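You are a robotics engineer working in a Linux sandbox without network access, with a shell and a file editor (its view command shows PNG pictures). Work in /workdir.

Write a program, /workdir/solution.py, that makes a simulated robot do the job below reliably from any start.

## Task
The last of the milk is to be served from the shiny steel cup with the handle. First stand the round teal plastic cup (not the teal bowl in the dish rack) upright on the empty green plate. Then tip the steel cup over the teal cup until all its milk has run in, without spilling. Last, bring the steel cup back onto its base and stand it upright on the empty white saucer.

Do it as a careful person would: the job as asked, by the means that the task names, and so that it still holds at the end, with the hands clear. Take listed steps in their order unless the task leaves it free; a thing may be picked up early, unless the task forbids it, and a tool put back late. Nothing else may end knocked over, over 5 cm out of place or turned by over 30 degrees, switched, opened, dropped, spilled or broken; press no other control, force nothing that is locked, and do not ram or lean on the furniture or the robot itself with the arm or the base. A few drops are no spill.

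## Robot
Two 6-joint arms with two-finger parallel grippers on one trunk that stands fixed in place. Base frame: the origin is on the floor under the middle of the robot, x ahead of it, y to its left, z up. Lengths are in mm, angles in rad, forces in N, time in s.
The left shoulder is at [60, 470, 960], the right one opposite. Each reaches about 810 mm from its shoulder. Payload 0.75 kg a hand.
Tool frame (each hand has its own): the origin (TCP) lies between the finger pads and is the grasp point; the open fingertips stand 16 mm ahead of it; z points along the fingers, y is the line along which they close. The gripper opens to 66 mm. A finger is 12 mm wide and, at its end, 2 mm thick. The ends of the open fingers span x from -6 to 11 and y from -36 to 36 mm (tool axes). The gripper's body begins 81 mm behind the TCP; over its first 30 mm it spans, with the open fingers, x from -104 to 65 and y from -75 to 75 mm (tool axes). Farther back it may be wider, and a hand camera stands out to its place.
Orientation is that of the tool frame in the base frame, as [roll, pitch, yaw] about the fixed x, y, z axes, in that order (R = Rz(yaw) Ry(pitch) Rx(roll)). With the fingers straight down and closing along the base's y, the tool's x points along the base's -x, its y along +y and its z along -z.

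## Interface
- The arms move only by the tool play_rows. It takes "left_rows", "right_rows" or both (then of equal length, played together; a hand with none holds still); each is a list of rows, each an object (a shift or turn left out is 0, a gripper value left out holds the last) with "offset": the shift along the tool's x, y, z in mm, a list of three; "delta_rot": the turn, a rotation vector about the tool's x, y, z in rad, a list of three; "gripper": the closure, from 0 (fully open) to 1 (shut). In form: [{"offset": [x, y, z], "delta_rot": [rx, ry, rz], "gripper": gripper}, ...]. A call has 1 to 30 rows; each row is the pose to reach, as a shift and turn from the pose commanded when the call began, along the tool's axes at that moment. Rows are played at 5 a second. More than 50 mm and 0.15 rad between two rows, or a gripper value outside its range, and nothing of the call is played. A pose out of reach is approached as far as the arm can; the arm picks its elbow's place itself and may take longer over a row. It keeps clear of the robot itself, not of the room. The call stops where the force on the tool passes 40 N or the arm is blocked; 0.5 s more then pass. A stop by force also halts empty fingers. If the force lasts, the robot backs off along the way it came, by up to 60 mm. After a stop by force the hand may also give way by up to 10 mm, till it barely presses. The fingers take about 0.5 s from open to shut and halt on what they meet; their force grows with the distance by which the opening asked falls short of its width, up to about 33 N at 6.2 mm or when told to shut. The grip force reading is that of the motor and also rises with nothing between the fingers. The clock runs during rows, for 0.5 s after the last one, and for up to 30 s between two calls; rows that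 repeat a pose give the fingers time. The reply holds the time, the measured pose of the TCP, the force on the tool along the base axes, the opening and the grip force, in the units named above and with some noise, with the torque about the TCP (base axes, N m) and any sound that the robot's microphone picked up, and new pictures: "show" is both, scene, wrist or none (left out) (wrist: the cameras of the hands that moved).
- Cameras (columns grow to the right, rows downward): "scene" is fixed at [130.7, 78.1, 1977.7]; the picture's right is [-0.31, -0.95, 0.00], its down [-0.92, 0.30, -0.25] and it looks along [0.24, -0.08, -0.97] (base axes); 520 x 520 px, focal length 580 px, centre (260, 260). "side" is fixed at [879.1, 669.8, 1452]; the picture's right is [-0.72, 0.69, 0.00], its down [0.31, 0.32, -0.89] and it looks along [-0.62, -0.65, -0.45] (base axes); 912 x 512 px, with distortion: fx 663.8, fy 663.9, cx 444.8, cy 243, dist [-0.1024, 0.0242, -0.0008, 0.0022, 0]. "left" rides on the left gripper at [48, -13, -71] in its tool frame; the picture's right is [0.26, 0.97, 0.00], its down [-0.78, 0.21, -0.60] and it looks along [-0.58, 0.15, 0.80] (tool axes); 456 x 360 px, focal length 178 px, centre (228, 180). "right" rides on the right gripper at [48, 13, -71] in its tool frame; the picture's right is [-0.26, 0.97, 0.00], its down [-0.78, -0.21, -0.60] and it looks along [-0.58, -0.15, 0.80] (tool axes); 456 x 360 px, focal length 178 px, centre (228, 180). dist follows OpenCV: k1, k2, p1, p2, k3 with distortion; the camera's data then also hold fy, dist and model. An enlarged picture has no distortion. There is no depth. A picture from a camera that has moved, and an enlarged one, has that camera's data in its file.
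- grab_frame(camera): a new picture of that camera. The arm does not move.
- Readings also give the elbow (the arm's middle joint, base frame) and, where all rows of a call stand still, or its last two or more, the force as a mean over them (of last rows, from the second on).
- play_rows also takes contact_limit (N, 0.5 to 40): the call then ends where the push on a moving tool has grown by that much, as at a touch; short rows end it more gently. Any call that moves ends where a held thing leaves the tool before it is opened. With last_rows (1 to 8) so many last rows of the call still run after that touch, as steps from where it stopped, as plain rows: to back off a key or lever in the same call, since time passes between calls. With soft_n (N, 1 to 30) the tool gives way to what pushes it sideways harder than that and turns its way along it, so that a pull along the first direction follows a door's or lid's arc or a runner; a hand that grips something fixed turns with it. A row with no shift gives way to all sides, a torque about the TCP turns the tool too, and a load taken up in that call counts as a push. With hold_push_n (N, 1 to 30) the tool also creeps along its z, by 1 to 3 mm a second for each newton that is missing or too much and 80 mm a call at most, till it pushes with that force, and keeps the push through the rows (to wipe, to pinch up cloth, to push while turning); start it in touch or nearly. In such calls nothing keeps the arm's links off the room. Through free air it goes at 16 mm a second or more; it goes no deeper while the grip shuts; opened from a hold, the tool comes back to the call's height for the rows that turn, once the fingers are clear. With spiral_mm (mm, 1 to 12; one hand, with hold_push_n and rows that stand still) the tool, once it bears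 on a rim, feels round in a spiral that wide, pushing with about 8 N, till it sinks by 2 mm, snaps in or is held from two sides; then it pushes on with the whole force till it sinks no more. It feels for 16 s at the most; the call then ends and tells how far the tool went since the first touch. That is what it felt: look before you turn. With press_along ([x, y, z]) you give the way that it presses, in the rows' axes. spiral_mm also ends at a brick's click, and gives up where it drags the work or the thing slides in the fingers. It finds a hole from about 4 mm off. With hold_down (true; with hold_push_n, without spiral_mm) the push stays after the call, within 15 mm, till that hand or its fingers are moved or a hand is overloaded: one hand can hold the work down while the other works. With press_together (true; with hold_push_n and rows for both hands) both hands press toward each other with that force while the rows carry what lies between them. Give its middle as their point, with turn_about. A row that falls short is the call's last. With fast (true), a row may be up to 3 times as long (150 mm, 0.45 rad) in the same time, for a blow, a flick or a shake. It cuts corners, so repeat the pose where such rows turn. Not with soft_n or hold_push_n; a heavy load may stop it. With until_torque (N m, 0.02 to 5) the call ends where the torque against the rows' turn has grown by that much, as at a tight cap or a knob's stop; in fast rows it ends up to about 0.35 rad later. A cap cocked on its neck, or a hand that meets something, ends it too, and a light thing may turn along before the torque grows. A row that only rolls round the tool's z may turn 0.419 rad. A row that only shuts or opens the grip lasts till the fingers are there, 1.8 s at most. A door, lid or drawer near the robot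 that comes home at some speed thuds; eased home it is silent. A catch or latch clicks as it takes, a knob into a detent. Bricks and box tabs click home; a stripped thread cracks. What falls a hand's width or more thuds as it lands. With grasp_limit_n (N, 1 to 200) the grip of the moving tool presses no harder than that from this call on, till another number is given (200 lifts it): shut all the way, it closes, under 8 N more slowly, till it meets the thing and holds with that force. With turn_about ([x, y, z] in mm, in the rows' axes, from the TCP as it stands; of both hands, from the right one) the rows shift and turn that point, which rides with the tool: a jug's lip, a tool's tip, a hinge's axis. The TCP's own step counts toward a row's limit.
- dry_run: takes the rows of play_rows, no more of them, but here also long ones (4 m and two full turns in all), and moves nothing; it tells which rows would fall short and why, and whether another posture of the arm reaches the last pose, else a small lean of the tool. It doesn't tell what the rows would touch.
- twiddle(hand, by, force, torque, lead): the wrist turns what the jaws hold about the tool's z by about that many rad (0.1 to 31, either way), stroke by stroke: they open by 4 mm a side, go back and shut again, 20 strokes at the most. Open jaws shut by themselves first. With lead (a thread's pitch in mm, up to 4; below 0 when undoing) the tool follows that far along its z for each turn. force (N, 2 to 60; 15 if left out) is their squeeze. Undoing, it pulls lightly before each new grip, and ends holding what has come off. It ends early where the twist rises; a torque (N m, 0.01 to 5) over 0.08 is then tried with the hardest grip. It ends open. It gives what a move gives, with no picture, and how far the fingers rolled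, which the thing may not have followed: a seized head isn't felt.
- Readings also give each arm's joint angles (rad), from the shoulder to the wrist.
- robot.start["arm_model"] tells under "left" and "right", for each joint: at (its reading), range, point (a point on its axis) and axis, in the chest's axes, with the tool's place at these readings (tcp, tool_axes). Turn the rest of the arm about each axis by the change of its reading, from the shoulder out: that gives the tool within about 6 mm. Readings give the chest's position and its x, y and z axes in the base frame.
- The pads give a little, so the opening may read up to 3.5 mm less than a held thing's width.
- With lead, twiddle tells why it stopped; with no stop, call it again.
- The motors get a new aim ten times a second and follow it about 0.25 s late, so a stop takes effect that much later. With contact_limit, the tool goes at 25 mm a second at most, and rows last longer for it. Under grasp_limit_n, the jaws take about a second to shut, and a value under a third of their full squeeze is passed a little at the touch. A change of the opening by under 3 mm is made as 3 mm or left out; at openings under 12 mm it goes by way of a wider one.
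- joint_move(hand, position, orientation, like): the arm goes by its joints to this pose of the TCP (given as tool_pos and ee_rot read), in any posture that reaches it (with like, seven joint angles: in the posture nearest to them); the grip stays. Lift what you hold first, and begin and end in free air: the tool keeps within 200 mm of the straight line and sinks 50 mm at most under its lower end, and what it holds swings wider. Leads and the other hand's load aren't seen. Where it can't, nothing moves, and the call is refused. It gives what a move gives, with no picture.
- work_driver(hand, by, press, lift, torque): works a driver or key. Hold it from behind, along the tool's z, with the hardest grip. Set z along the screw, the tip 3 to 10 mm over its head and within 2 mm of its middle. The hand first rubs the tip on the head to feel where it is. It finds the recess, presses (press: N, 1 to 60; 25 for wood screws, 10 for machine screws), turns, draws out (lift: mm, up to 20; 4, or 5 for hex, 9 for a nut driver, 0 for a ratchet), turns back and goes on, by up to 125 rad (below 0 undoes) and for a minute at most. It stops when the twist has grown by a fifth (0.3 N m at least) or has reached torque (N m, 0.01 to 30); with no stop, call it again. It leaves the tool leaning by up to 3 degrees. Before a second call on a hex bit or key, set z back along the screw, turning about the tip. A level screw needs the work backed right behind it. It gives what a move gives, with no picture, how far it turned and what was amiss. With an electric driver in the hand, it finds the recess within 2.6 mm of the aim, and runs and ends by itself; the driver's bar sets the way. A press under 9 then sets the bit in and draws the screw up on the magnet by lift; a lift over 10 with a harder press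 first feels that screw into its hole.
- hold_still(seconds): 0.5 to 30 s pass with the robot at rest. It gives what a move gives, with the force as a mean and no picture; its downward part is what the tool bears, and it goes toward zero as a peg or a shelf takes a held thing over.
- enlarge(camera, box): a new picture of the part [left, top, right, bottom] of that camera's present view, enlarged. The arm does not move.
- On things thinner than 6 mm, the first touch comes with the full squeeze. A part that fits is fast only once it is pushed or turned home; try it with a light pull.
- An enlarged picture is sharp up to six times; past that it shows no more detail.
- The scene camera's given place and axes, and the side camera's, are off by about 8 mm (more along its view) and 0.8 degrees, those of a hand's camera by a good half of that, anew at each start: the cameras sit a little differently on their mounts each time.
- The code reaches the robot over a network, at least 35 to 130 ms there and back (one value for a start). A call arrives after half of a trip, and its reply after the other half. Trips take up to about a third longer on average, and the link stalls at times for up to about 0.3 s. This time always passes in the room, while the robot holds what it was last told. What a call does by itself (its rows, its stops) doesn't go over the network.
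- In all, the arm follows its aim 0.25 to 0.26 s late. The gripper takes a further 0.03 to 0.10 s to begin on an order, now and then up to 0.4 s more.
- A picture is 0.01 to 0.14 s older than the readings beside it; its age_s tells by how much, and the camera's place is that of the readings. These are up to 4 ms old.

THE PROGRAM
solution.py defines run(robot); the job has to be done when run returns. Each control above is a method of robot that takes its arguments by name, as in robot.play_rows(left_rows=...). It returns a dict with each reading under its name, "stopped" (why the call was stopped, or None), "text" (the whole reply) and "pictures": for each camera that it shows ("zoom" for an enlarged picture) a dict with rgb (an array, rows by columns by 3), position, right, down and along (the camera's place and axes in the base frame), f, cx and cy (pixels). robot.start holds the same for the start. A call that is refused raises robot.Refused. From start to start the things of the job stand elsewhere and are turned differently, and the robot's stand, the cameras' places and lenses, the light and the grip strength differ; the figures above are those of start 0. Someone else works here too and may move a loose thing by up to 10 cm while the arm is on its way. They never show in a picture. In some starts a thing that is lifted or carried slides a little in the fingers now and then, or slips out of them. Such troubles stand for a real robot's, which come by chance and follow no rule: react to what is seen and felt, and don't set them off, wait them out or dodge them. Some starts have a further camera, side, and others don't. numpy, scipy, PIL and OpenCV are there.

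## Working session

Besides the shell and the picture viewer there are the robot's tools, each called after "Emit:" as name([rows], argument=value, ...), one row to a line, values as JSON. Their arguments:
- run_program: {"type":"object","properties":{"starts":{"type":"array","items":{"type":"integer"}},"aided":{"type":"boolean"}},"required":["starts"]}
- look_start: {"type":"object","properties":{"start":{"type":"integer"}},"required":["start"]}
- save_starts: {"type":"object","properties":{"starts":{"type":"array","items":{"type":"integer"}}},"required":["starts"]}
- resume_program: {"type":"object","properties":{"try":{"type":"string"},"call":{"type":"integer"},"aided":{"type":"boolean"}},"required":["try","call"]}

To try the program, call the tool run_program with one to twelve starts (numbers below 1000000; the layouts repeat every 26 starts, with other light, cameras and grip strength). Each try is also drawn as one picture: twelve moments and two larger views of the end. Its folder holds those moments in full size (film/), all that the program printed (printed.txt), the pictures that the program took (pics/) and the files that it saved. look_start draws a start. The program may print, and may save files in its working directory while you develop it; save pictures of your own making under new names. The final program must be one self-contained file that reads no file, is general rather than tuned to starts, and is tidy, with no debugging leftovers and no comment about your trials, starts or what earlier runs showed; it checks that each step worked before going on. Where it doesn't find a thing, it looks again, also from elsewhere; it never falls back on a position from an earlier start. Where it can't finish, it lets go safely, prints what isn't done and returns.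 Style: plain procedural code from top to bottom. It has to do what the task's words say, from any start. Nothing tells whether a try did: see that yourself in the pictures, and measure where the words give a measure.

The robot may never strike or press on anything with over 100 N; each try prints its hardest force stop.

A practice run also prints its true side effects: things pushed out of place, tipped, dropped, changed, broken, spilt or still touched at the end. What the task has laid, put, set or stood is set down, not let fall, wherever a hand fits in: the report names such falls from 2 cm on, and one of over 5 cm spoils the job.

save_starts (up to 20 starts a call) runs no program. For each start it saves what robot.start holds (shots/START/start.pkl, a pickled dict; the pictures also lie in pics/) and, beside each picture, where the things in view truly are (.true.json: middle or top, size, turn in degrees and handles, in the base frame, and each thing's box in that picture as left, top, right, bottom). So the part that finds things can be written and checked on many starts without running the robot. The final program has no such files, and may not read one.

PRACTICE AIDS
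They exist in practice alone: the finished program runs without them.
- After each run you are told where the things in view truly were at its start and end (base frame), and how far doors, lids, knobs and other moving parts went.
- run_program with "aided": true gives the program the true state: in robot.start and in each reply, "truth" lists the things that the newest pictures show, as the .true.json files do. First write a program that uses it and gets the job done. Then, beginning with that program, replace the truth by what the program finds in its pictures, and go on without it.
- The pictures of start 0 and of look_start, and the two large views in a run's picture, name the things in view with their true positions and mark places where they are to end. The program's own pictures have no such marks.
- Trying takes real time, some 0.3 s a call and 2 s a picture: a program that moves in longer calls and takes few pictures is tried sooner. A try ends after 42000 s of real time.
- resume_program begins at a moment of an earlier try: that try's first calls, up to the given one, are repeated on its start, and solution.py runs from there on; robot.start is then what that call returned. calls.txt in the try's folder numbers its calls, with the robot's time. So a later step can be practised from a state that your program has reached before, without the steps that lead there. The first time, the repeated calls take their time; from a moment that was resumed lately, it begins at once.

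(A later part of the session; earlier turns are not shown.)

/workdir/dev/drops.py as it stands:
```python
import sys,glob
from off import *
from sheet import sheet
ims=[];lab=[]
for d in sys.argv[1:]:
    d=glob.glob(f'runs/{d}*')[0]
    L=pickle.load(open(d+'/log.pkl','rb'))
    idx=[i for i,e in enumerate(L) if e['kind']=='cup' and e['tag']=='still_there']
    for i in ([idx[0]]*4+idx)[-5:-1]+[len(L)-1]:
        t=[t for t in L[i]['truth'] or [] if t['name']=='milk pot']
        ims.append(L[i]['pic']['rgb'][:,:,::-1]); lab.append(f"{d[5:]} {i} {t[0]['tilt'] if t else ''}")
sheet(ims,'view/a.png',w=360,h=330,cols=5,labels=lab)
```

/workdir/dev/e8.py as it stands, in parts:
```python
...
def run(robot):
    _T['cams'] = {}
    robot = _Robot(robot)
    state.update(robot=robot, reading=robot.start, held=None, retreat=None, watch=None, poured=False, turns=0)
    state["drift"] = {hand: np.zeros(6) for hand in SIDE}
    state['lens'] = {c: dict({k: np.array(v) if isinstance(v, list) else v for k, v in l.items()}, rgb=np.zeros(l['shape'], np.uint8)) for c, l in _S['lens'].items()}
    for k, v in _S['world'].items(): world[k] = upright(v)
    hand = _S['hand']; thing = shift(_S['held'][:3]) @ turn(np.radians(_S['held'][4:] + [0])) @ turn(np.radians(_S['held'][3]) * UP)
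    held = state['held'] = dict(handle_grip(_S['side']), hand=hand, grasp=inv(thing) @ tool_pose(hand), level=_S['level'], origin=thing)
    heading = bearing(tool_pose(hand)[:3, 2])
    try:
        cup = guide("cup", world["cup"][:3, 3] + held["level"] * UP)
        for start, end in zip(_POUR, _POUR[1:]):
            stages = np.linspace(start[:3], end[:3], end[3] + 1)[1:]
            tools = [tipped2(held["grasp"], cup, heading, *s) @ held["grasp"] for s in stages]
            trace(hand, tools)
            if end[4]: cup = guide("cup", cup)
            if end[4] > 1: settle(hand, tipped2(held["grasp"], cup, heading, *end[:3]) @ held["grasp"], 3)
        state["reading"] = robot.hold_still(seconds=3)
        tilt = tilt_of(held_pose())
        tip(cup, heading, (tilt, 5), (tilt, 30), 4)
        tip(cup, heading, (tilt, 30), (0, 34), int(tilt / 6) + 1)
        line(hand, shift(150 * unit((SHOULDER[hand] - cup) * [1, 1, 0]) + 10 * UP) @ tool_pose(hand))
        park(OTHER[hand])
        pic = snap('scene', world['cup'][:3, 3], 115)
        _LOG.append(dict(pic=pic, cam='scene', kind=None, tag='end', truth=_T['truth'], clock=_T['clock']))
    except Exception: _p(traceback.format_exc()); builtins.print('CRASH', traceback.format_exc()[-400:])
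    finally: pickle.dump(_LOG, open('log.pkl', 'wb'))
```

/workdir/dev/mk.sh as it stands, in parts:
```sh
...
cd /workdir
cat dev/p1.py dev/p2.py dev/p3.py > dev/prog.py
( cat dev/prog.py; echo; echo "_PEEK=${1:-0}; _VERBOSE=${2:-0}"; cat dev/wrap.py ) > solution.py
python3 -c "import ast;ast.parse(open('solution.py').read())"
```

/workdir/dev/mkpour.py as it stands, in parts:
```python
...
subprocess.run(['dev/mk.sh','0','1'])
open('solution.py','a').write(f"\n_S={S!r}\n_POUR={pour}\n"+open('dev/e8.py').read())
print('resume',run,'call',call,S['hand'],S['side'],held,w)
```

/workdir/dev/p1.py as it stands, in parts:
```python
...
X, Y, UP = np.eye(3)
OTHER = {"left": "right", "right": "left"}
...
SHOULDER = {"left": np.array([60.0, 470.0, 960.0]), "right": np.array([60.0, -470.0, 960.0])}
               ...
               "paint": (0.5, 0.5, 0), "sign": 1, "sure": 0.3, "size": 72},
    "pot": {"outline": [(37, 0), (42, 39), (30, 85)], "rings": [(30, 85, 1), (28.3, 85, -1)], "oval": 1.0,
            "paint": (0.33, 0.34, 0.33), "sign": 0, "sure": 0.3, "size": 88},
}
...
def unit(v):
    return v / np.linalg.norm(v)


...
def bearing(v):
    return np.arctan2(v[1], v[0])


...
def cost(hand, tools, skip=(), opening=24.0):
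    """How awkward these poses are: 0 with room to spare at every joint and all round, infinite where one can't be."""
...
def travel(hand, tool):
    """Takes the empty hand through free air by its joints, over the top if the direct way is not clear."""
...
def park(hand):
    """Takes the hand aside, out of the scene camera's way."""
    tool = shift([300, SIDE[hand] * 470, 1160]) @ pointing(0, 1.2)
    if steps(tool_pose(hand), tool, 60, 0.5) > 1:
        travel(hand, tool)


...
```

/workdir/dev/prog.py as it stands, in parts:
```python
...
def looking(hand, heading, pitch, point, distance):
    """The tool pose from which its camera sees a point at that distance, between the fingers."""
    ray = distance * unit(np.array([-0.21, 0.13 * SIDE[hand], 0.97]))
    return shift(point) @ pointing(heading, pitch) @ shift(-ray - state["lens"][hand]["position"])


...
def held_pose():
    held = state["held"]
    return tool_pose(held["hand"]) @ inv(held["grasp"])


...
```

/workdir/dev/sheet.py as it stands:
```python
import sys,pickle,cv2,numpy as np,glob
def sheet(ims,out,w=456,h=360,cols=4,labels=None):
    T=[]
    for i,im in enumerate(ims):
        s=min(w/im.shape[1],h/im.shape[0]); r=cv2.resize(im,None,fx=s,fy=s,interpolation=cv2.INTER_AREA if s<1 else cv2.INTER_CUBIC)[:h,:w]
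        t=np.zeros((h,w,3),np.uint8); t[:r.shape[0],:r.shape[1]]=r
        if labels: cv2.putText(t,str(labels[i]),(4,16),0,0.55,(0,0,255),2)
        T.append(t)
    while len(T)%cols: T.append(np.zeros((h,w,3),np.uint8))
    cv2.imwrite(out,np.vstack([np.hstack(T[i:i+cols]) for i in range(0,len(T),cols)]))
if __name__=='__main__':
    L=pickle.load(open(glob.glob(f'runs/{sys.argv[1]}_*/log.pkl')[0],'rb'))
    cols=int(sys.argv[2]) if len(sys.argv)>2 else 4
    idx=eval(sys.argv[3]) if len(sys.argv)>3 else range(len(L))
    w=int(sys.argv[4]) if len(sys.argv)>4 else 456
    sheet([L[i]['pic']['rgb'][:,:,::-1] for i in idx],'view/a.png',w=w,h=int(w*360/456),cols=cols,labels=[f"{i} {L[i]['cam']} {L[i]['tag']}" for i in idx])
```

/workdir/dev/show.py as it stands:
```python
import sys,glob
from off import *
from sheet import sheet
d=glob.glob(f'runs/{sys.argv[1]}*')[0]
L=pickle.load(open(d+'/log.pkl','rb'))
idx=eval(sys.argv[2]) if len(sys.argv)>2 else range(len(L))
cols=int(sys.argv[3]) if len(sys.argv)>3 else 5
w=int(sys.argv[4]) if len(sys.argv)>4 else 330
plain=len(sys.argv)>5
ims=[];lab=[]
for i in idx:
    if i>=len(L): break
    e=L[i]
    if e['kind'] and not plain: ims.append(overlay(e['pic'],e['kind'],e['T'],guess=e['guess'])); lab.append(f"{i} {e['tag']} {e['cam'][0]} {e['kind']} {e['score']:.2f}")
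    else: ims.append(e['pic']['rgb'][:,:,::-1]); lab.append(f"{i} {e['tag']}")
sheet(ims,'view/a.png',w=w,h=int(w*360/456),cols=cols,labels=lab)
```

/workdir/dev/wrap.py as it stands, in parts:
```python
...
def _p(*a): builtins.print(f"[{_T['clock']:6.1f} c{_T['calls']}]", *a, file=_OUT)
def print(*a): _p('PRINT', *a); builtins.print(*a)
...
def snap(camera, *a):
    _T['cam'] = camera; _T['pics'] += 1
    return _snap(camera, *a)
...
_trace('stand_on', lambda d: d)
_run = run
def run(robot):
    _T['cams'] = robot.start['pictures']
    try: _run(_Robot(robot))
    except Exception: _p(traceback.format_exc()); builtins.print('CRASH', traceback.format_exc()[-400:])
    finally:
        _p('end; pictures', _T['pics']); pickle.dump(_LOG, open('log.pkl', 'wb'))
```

View /workdir/view/a.png

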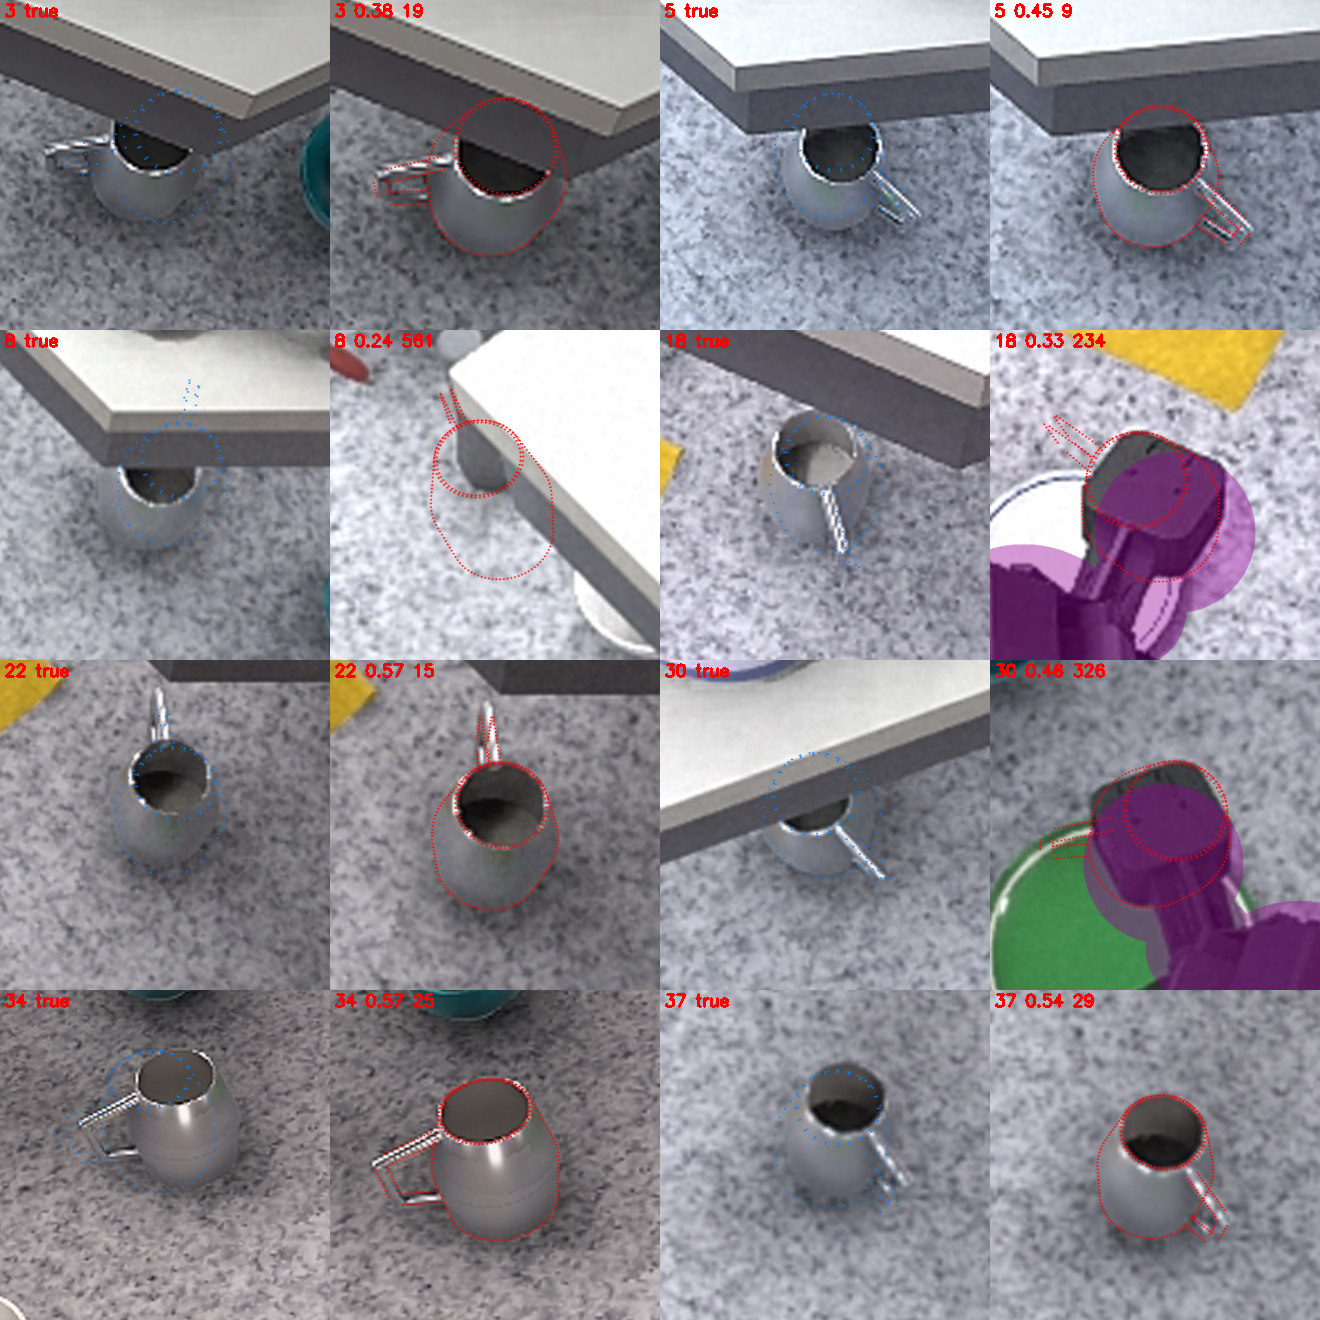

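```bash
cd /workdir; python3 - <<'E'
import re
p=open('dev/p1.py').read()
p=p.replace('"rings": [(30, 85, 1), (28.3, 85, -1)], "oval": 1.0,\n            "paint": (0.33, 0.34, 0.33), "sign": 0, "sure": 0.3,','"rings": [(30, 85, 0), (28.3, 85, -1)], "oval": 1.0,\n            "paint": (0.33, 0.34, 0.33), "sign": 0, "sure": 0.4,')
open('dev/p1.py','w').write(p)
w=open('dev/wrap.py').read()
w=w.replace("_p('end; pictures', _T['pics']); pickle.dump(_LOG, open('log.pkl', 'wb'))","_p('end; pictures', _T['pics']); _dump()")
w=w.replace("_run = run\n","""def _dump():
    for e in _LOG:
        p = e['pic'] = dict(e['pic'])
        p['rgb'] = cv2.imencode('.jpg', p['rgb'], [cv2.IMWRITE_JPEG_QUALITY, 96, cv2.IMWRITE_JPEG_SAMPLING_FACTOR, cv2.IMWRITE_JPEG_SAMPLING_FACTOR_444])[1]
        if 'mask' in p: p['mask'] = cv2.imencode('.png', p['mask'].astype(np.uint8))[1]
    pickle.dump(_LOG, open('log.pkl', 'wb'))
_run = run
""")
open('dev/wrap.py','w').write(w)
e=open('dev/e8.py').read()
e=e.replace("finally: pickle.dump(_LOG, open('log.pkl', 'wb'))","finally: _dump()")
e=e.replace("        park(OTHER[hand])\n","""        eye = OTHER[hand]; P_ = held_pose()
        try:
            tool = looking(eye, bearing(P_[:3, 3] - SHOULDER[eye]), 1.3, P_[:3, 3] + 40 * UP, 230)
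            if _LOOK and cost(eye, [tool], opening=66.0) < np.inf:
                travel(eye, tool); _LOG.append(dict(pic=snap(eye, P_[:3, 3] + 60 * UP, 50), cam=eye, kind=None, tag='inside', truth=None, clock=0))
        except Trouble as t: _p(t)
        _LOG.append(dict(pic=snap('scene', P_[:3, 3] + 60 * UP, 50), cam='scene', kind=None, tag='inside', truth=None, clock=0))
        park(OTHER[hand])
""").replace("def run(robot):","_LOOK = 1\ndef run(robot):")
e=e.replace("150 * unit((SHOULDER[hand] - cup) * [1, 1, 0]) + 10 * UP","150 * unit((SHOULDER[hand] - cup) * [0, 1, 0]) - 30 * UP")
open('dev/e8.py','w').write(e)
o=open('dev/off.py').read()
o+='''
def load(d):
    import glob
    L=pickle.load(open(sorted(glob.glob(f'runs/{d}' if glob.glob(f'runs/{d}') else f'runs/{d}*'))[0]+'/log.pkl','rb'))
    for e in L:
        p=e['pic']
        if p['rgb'].ndim<3: p['rgb']=cv2.imdecode(p['rgb'],1); 
        if 'mask' in p: p['mask']=(cv2.imdecode(p['mask'],0) if min(p['mask'].shape+(1,)[:2-p['mask'].ndim])==1 else p['mask']).astype(np.float32)
    return L
'''
open('dev/off.py','w').write(o)
s=open('dev/show.py').read()
s=s.replace("d=glob.glob(f'runs/{sys.argv[1]}*')[0]\nL=pickle.load(open(d+'/log.pkl','rb'))","L=load(sys.argv[1])")
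open('dev/show.py','w').write(s)
open('dev/drops.py','w').write('''import sys,glob
from off import *
from sheet import sheet
ims=[];lab=[]
for d in sys.argv[1:]:
    L=load(d)
    idx=[i for i,e in enumerate(L) if e['kind']=='cup' and e['tag']=='still_there'][-2:]+[i for i,e in enumerate(L) if e['tag']=='inside']
    for i in ([idx[0]]*4+idx)[-4:]+[len(L)-1]:
        t=[t for t in L[i]['truth'] or [] if t['name']=='milk pot']
        ims.append(L[i]['pic']['rgb'][:,:,::-1]); lab.append(f"{d} {i} {t[0]['tilt'] if t else ''}")
sheet(ims,'view/a.png',w=360,h=330,cols=5,labels=lab)
''')
E
export OMP_NUM_THREADS=1; python3 -c "import cv2;print(cv2.__version__,cv2.IMWRITE_JPEG_SAMPLING_FACTOR_444)"; python3 dev/mkpour.py 019_start18 "[(0,34,9,0,0),(42,24,9,18,2),(58,12,9,12,2),(108,12,9,20,1),(126,16,9,9,1)]" | cut -c1-40
```

```text
4.12.0 1118481
resume 019_start18 call 91 left -1 [357.
```

Emit:
resume_program(try="019_start18", call=91, aided=true)

```text
start 18: the program ran to its end; ended at 147 s after 26 calls; force stops 0; side effects: milk pot is still touched; picture: runs/023_start18/film.png
truly, at the start (base frame, mm): plastic cup middle [597.0, -234.0, 925.0], turned -13.0 degrees; bread plate middle [371.0, -68.0, 911.0], turned -12.0 degrees; milk pot middle [607.0, 130.0, 942.0], turned 41.0 degrees; saucer middle [368.0, 294.0, 911.0], turned 12.0 degrees
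truly, at the end (base frame, mm): plastic cup middle [374.0, -67.0, 934.0], turned 13.0 degrees; bread plate middle [371.0, -68.0, 911.0], turned -12.0 degrees; milk pot middle [327.0, 74.0, 1019.0], turned 5.0 degrees; saucer middle [368.0, 294.0, 911.0], turned 12.0 degrees; wiping cloth middle [564.0, 350.0, 901.0], its own corners [[516.0, 451.0, 901.0], [514.0, 252.0, 901.0], [519.0, 250.0, 903.0], [517.0, 449.0, 904.0]], 53% lying open
```

```bash
cd /workdir; export OMP_NUM_THREADS=1; python3 dev/drops.py 023_start18; grep -v "^\[.*\]      " runs/023_start18/out.txt | cut -c1-170 | grep -E "pot|place|!!"
```

```text
[   0.0 c1]   #0 guide right pot 0.67 [355.8 -56.8 991.3] yaw -179 lean [-3.3 -0.2] moved [-1.3  2.6 -6.5] true [354.8 -57.5] foot 997.0 yaw -172 tilt 1
[   0.0 c2]   -> place [376.1 -74.1 910.7] held [356.2 -59.6 997.1] yaw -179 lean [-2.2  0.6]
[ 114.9 c4]   #2 guide right pot 0.68 [ 306.1 -101.2 1003.7] yaw -157 lean [-17.8  39.6] moved [-3.1 -0.2  4.4] true [ 323. -102.] foot 977.0 yaw -148 tilt 43
[ 114.9 c5]   -> place [376.6 -75.  905.8] held [ 307.3 -105.2 1004.3] yaw -156 lean [-16.9  40.3]
[ 120.8 c10]   #4 guide right pot 0.72 [ 307.7 -108.7 1006.9] yaw -155 lean [-26.5  53.2] moved [0.3 0.4 1.4] true [ 333. -102.] foot 972.0 yaw -143 tilt 56
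[ 120.8 c11]   -> place [371.5 -74.4 904.8] held [ 303.8 -112.2 1006.4] yaw -154 lean [-25.9  53.8]
[ 127.8 c15]   #6 guide right pot 0.57 [ 323.3  -91.6 1008.7] yaw -154 lean [-47.7  92.7] moved [  5.    9.6 -13.9] true [362. -83.] foot 958.0 yaw 9 tilt 103
[ 127.8 c16]   -> place [368.4 -81.8 915. ] held [ 316.4 -102.5 1018.5] yaw -152 lean [-48.4  92.6]
[ 130.6 c18]   #8 guide right pot 0.68 [ 337.6  -98.6 1029.2] yaw -151 lean [-59.7 113.3] moved [  2.1 -10.3   5. ] true [376. -84.] foot 950.0 yaw 16 tilt 124
[ 130.6 c19]   -> place [367.2 -75.9 914.1] held [ 329.6 -104.  1037.7] yaw -148 lean [-61.9 112.3]
```

View /workdir/view/a.png

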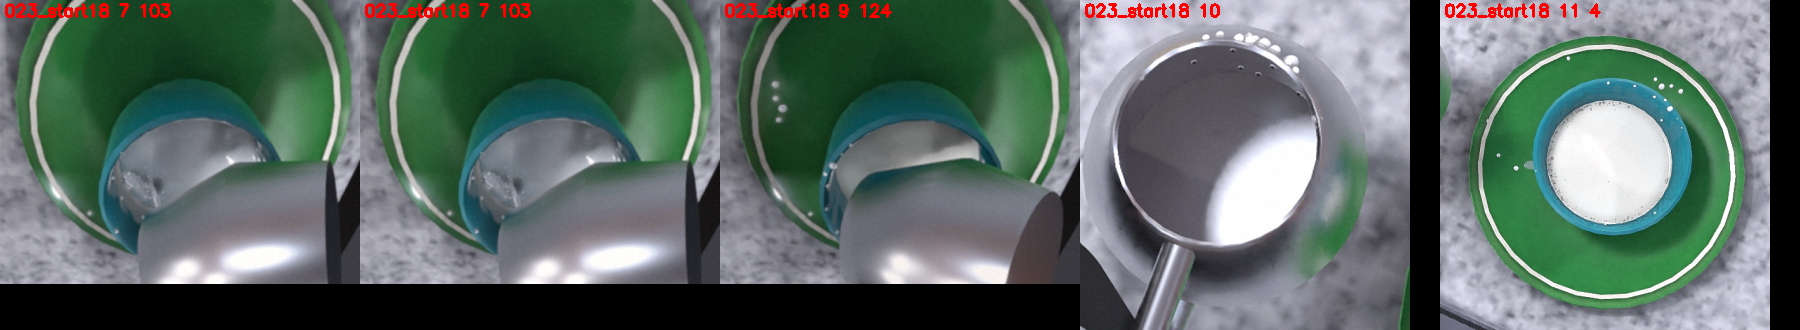

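```bash
cd /workdir; grep -n "PRINT" runs/019_start0/out.txt | cut -c1-140; grep -B12 "does not reach" runs/019_start0/out.txt | cut -c1-170; grep -B7 "not seen in the hand" runs/019_start0/out.txt | cut -c1-170;  grep -n "!! stopped" runs/019_start0/out.txt | cut -c1-60; awk '/!! stopped/{n++} n==3{print NR; exit}' runs/019_start0/out.txt | (read n; sed -n "$((n-9)),$((n+8))p" runs/019_start0/out.txt | cut -c1-170)
```

```text
69:[  59.7 c56] PRINT Trying again, because the right arm was stopped: stopped in row 2 (right hand): the force on the tool passed its limit
75:[  65.5 c58] PRINT Trying again, because the right arm was stopped: stopped in row 4 (right hand): the held thing left the tool; the comm
110:[  97.5 c85] PRINT Trying again, because the teal cup is not where it was
151:[ 140.9 c115] PRINT Trying again, because the right arm does not reach
267:[ 252.9 c202] PRINT Trying again, because the left arm was stopped: stopped in row 1 (left hand): the force on the tool passed its limit
389:[ 386.8 c279] PRINT Trying again, because the steel cup is not seen in the hand
472:[ 466.6 c341] PRINT Done: the milk is in the teal cup on the green plate, and the steel cup stands on the saucer.
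[ 126.3 c109]      right 2 [ 486.5 -190.9  993.7] F [-6.7 -8.4 -8.1] o 3.5 q [ 40.4  29.4  62.3 -18.5  86.5  52.2]
[ 130.7 c110]      right 19 [ 328.8   -5.  1002.4] F [-10.6 -26.1  -8.7] o 3.5 q [ 67.   36.5  48.8 -19.2  92.2  48.3]
[ 130.7 c111]   #35 peek carried true [336. -46.] foot 942.0 yaw 132 tilt 4 | held [336.8 -48.9 955.9] yaw 91 lean [-0.2 -0.6]
[ 130.7 c111]   -> [336.8 -48.9 955.9] yaw 91 lean [-0.2 -0.6] opening 3.5
[ 130.7 c111] post_watch 
[ 136.5 c112]      left 25 [ 288.8  275.2 1270.1] F [ -1.7   8.2 -13. ] o 66.0 q [ 58.8 -24.7  83.3 -28.4  86.9  49.6]
[ 140.9 c113]      left 19 [ 122.4  -20.4 1100.5] F [0.2 3.1 2.6] o 66.0 q [100.6  18.6  70.8 -49.7  85.1  85.6]
[ 140.9 c113]   -> left [ 122.4  -20.4 1100.5] q=[-100.7   18.4   70.9   49.8   85.1  -85.8]
[ 140.9 c113] guide 
[ 140.9 c114]   #36 guide left cup 0.73 [348.4 -35.5 966.6] yaw -145 lean [ 7.1 -2.3] moved [11.5 12.3 15.2] true [336. -45.] foot 942.0 yaw 132 tilt 4
[ 140.9 c115]   #37 guide left plate 0.79 [373.1 -26.8 909.8] yaw 0 lean [ 1.1 -1.9] moved [37.8 20.7  9.8] true [345. -33.] foot 900.0 yaw 155 tilt 0
[ 140.9 c115]   -> place [359.4 -35.  893.9] held [336.6 -42.5 951.7] yaw 91 lean [ 6.  -0.4]
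[ 140.9 c115] PRINT Trying again, because the right arm does not reach
[ 384.6 c275] guide 
[ 384.6 c276]   #99 guide right pot 0.30 [361.8 281.3 917.5] yaw 137 lean [3.1 3.4] moved [-16.    8.8 -28.7] true [364.  274.6] foot 922.0 yaw 132 tilt 9
[ 384.6 c277]   #100 guide right saucer 0.61 [388.3 280.9 886.3] yaw 0 lean [-1.6  3.2] moved [  9.9   8.3 -13.7] true [391. 285.] foot 900.0 yaw -105 tilt 0
[ 384.6 c277]   -> place [405.4 277.1 918.7] held [377.2 276.6 948.4] yaw 137 lean [4.7 0.3]
[ 386.8 c278]      left 6 [351.2 326.3 997.7] F [-8.5  9.4 -2.7] o 9.4 q [ 56.3  -0.4 120.8 -55.   82.5 123.4]
[ 386.8 c278] guide 
[ 386.8 c279]   #101 guide right pot 0.25 [392.6 292.  899.5] yaw 139 lean [-5.   8.3] moved [  4.4  10.7 -12. ] true [391.3 276.8] foot 919.0 yaw 133 tilt 9
[ 386.8 c279] PRINT Trying again, because the steel cup is not seen in the hand
67:[  59.7 c56]    !! stopped in row 2 (right hand): the for
73:[  65.5 c58]    !! stopped in row 4 (right hand): the hel
265:[ 252.9 c202]    !! stopped in row 1 (left hand): the fo
[ 247.4 c196]   #67 peek carried true [519.3  64.6] foot 890.0 yaw 75 tilt 12 | held [520.1  76.5 920.9] yaw 82 lean [-0.4 -0.4]
[ 247.4 c196]   -> [520.1  76.5 920.9] yaw 82 lean [-0.4 -0.4] opening 2.3
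[ 247.4 c196] put_down [520.4  79.1 891.2] yaw 83 lean [0. 0.]
[ 249.5 c197]      left 7 [ 526.7   45.6 1001.7] F [  9. -18.  21.] o 2.3 q [ 47.   39.9  46.2 -16.5  66.6  60.5]
[ 250.3 c198]      left 1 [ 526.6   45.6 1001.6] F [ 11.6 -20.8  22. ] o 2.3 q [ 47.   39.9  46.4 -16.5  66.4  60.7]
[ 251.1 c199]      left 1 [ 526.4   45.5 1001.5] F [ 10.9 -21.2  22.3] o 2.3 q [ 47.1  39.7  46.8 -16.5  66.1  60.7]
[ 251.8 c200]      left 1 [ 526.2   45.5 1001.3] F [ 10.1 -19.6  21.9] o 2.3 q [ 47.1  39.4  47.4 -16.6  65.5  60.9]
[ 251.8 c201]   #68 peek letgo true [518.3  62.6] foot 893.0 yaw 75 tilt 10 | held [520.4  69.7 916.4] yaw 82 lean [-2.3 -2.1]
[ 251.8 c201] let_go [520.4  69.7 916.4] yaw 82 lean [-2.3 -2.1]
[ 252.9 c202]    !! stopped in row 1 (left hand): the force on the tool passed its limit at 40 N (the readings are from after the stop); the commanded pose is now the mea
[ 252.9 c202]      left 2 [530.4  55.3 985. ] F [-13.3  14.7  -6.6] o 32.4 q [ 46.2  40.4  48.2 -16.8  66.1  61. ]
[ 252.9 c202] PRINT Trying again, because the left arm was stopped: stopped in row 1 (left hand): the force on the tool passed its limit at 40 N (the readings are from af
[ 252.9 c202] clear_hands 
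[ 255.7 c203]      left 11 [ 513.7   78.4 1056.3] F [ 2.4 -0.4 -8.7] o 32.4 q [ 45.8  35.   43.6 -15.4  76.7  57.1]
[ 256.9 c204]      left 2 [ 513.    77.9 1060.5] F [-0.2  1.3 -7.5] o 66.0 q [ 45.8  35.   42.8 -15.2  77.2  56.5]
[ 261.5 c205]      left 20 [ 298.5  472.4 1156.5] F [10.  -0.4  8.1] o 66.0 q [ -1.9 -34.1 104.6   1.6  87.6  -1.2]
[ 261.5 c206]   #69 find scene plate 0.99 [334.5 -47.  909.4] yaw -1 lean [-0.7 -0.2] moved [-0.8  0.5  9.4] true [345. -33.] foot 900.0 yaw 155 tilt 0
[ 261.5 c207]   #70 find scene saucer 0.94 [377.9 272.2 907. ] yaw -0 lean [-0.8  0.4] moved [-0.5 -0.4  7. ] true [391. 285.] foot 900.0 yaw -105 tilt 0
```

```bash
cd /workdir; sed -n 228,256p runs/019_start0/out.txt | cut -c1-175; echo; grep -E "take |peek (taken|carried|letgo)|level|stand_on|\] pour" runs/019_start0/out.txt | cut -c1-170 | sed -n '20,60p'
```

```text
[ 221.2 c172]   #58 find scene plate 0.99 [334.4 -46.9 909.7] yaw -0 lean [-0.6 -0.1] moved [-0.9  0.6  9.7] true [345. -33.] foot 900.0 yaw 155 tilt 0
[ 221.2 c173]   #59 find scene saucer 0.93 [377.8 272.1 907.4] yaw -0 lean [-0.9  0.5] moved [-0.6 -0.5  7.4] true [391. 285.] foot 900.0 yaw -105 tilt 0
[ 221.2 c174]   #60 find scene cup 0.94 [335.4 -44.5 932.9] yaw -84 lean [-0.1 -0.2] moved [-11.1  -0.4  22.9] true [347. -33.] foot 909.0 yaw 142 tilt 0
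[ 221.2 c175]   #61 find scene pot 0.64 [543.3 119.4 899. ] yaw 23 lean [-1.   0.1] moved [ 2.4  0.2 -1. ] true [550.2 130.5] foot 900.0 yaw 21 tilt 0
[ 221.2 c175] take left pot side=0 q=[-31.4  32.6  63.3 -25.7  61.7  24.7]
[ 221.2 c175] overlook 
[ 226.6 c176]      left 17 [ 474.2  135.7 1099.4] F [-16.8  14.1 -11.2] o 66.0 q [39.4 22.9 52.8 -1.3 83.8  3.2]
[ 226.6 c177]   #62 closer_look left pot 0.62 [557.3 144.4 894.1] yaw 19 lean [ 3.8 -0.8] moved [16.4 25.2 -5.9] true [550.2 130.5] foot 900.0 yaw 21 tilt 0
[ 228.3 c178]      left 4 [ 544.7  138.6 1051.3] F [-23.1  10.8  -8. ] o 66.0 q [ 25.8  34.9  46.   26.5  79.5 -26.9]
[ 228.3 c179]   #63 closer_look left pot 0.54 [554.2 135.9 890.1] yaw 18 lean [ 2.1 -1.3] moved [-3.1 -8.5 -4. ] true [550.2 130.5] foot 900.0 yaw 21 tilt 0
[ 229.6 c180]      left 2 [ 546.7  137.1 1051.8] F [-14.3   6.6  -3.6] o 29.9 q [ 25.7  35.2  45.6  26.9  79.2 -27.5]
[ 231.2 c181]      left 5 [ 537.4  118.4 1010.9] F [ 2.8 -0.7  6.3] o 29.9 q [ 28.7  35.   52.9  24.3  72.3 -28.4]
[ 231.2 c182]   #64 closer_look left pot 0.62 [553.4 135.8 892.8] yaw 18 lean [ 3.3 -0.5] moved [-0.8 -0.   2.8] true [550.2 130.5] foot 900.0 yaw 21 tilt 0
[ 232.1 c183]      left 1 [ 540.8  116.5 1010.7] F [-23.6  13.8  -7.9] o 29.9 q [ 28.9  37.2  48.8  23.7  75.2 -26.7]
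[ 232.1 c184]   #65 closer_look left pot 0.58 [555.  137.5 893.1] yaw 18 lean [ 3.9 -1. ] moved [1.6 1.6 0.3] true [550.2 130.5] foot 900.0 yaw 21 tilt 0
[ 233.7 c185]      left 4 [535.4 112.2 977.9] F [ 25.2 -14.4   3.1] o 29.9 q [ 30.1  36.4  56.1  22.4  68.8 -28.3]
[ 234.7 c186]      left 2 [532.9 111.  974.9] F [ 25.3 -14.9   2.9] o 29.9 q [ 30.1  36.2  57.3  23.4  68.  -29.5]
[ 235.9 c187]      left 2 [532.5 111.9 974.7] F [ 22.5 -14.2   1.8] o 3.5 q [ 30.   36.   57.6  23.7  67.9 -29.6]
[ 235.9 c188]   #66 peek taken true [552.6 129.3] foot 900.0 yaw 15 tilt 1 | held [553.6 131.8 891.2] yaw 18 lean [ 0. -0.]
[ 235.9 c188]   -> opening 3.5 level -8.8 grasp off [-0.7 -1.3 -1.2]
[ 235.9 c188] carry [520.4  79.1 916.2] yaw 83 lean [0. 0.]
[ 237.6 c189]      left 5 [532.8 113.9 991.4] F [ -1.4   1.7 -13.3] o 3.2 q [ 29.9  36.2  53.8  22.5  71.9 -27.2]
[ 238.6 c190]      left 2 [531.8 111.5 997.4] F [  1.2  -0.7 -12.2] o 3.0 q [ 29.9  36.2  52.9  23.2  72.5 -27.6]
[ 243.0 c191]      left 19 [ 529.5   52.3 1011.5] F [-21.7  24.8 -12.3] o 2.3 q [ 46.6  41.1  41.9 -16.7  71.2  59.5]
[ 244.3 c192]      left 3 [ 528.5   49.5 1004.8] F [-4.7  4.3  2. ] o 2.3 q [ 46.6  41.6  42.1 -15.9  70.7  59.1]
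[ 245.4 c193]      left 2 [ 528.6   49.5 1004.8] F [-3.2  1.4  3.4] o 2.3 q [ 46.6  41.6  42.1 -16.   70.7  59.6]
[ 246.4 c194]      left 2 [ 528.6   49.5 1004.8] F [-11.5   9.5   2.2] o 2.3 q [ 46.7  41.8  41.7 -16.1  71.   59.2]
[ 247.4 c195]      left 2 [ 528.5   49.5 1004.7] F [  3.8 -10.2  13.9] o 2.3 q [ 46.7  41.8  41.8 -16.1  71.   59.1]
[ 247.4 c196]   #67 peek carried true [519.3  64.6] foot 890.0 yaw 75 tilt 12 | held [520.1  76.5 920.9] yaw 82 lean [-0.4 -0.4]

[ 195.9 c152]   #50 peek carried true [334. -33.] foot 944.0 yaw 142 tilt 3 | held [337.  -46.6 952.2] yaw 156 lean [ 0.3 -0.5]
[ 207.0 c164]   #55 peek letgo true [345. -33.] foot 906.0 yaw 141 tilt 3 | held [346.5 -44.2 910.5] yaw 156 lean [ 0.8 -0.6]
[ 212.2 c169]   #57 stand_on left cup 0.87 [338.3 -22.2 893.3] yaw 155 lean [ 1.3 -0.5] moved [ 1.2 -2.   0.2] true [347. -33.] foot 909.0 yaw 142 tilt 0
[ 221.2 c175] take left pot side=0 q=[-31.4  32.6  63.3 -25.7  61.7  24.7]
[ 235.9 c188]   #66 peek taken true [552.6 129.3] foot 900.0 yaw 15 tilt 1 | held [553.6 131.8 891.2] yaw 18 lean [ 0. -0.]
[ 235.9 c188]   -> opening 3.5 level -8.8 grasp off [-0.7 -1.3 -1.2]
[ 247.4 c196]   #67 peek carried true [519.3  64.6] foot 890.0 yaw 75 tilt 12 | held [520.1  76.5 920.9] yaw 82 lean [-0.4 -0.4]
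[ 251.8 c201]   #68 peek letgo true [518.3  62.6] foot 893.0 yaw 75 tilt 10 | held [520.4  69.7 916.4] yaw 82 lean [-2.3 -2.1]
[ 261.5 c209] take left pot side=1 q=[ -45.4   21.6  100.5   85.6   23.4 -108.4]
[ 281.3 c226]   #78 peek taken true [515.5  62.2] foot 900.0 yaw 69 tilt 0 | held [528.2  55.7 906.1] yaw 79 lean [ 0. -0.]
[ 281.3 c226]   -> opening 9.4 level 6.1 grasp off [-0.1 -0.2  1.2]
[ 281.3 c226] pour 
[ 289.5 c230]   #79 peek carried true [338.2 -27.4] foot 995.0 yaw 53 tilt 2 | held [ 349.5  -32.  1002.3] yaw 64 lean [ 0.2 -0.9]
[ 366.1 c268] stand_on saucer
[ 380.0 c274]   #98 peek carried true [364.  273.6] foot 923.0 yaw 132 tilt 9 | held [377.9 271.4 953.2] yaw 138 lean [-0.4  0.3]
[ 397.4 c283]   #102 peek carried true [524.6  59.5] foot 921.0 yaw 76 tilt 4 | held [528.4  58.2 933. ] yaw 79 lean [ 0.7 -0.2]
[ 402.5 c289]   #103 peek letgo true [527.   57.5] foot 899.0 yaw 77 tilt 2 | held [531.9  53.7 908.1] yaw 79 lean [-1.2 -0.8]
[ 412.0 c298] take left pot side=1 q=[ -44.5   25.    94.8   80.1   24.8 -103.1]
[ 430.9 c313]   #113 peek taken true [528.7  60.6] foot 900.0 yaw 66 tilt 0 | held [534.8  56.1 902.4] yaw 70 lean [ 0. -0.]
[ 430.9 c313]   -> opening 9.2 level 2.4 grasp off [-0.5 -0.7 -0.7]
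[ 430.9 c313] stand_on saucer
[ 438.9 c317]   #114 peek carried true [364.1 273.8] foot 934.0 yaw 128 tilt 4 | held [376.5 270.6 950.4] yaw 132 lean [-1.  -0.1]
[ 451.8 c330]   #119 peek letgo true [391.3 282.3] foot 908.0 yaw 125 tilt 1 | held [406.5 280.6 920.6] yaw 132 lean [-0.4 -1.1]
[ 457.0 c335]   #121 stand_on right pot 0.40 [390.3 281.  895.6] yaw 131 lean [-1.7  3.5] moved [ 1.1  0.1 -0. ] true [392.3 281.3] foot 909.0 yaw 125 tilt 0
```

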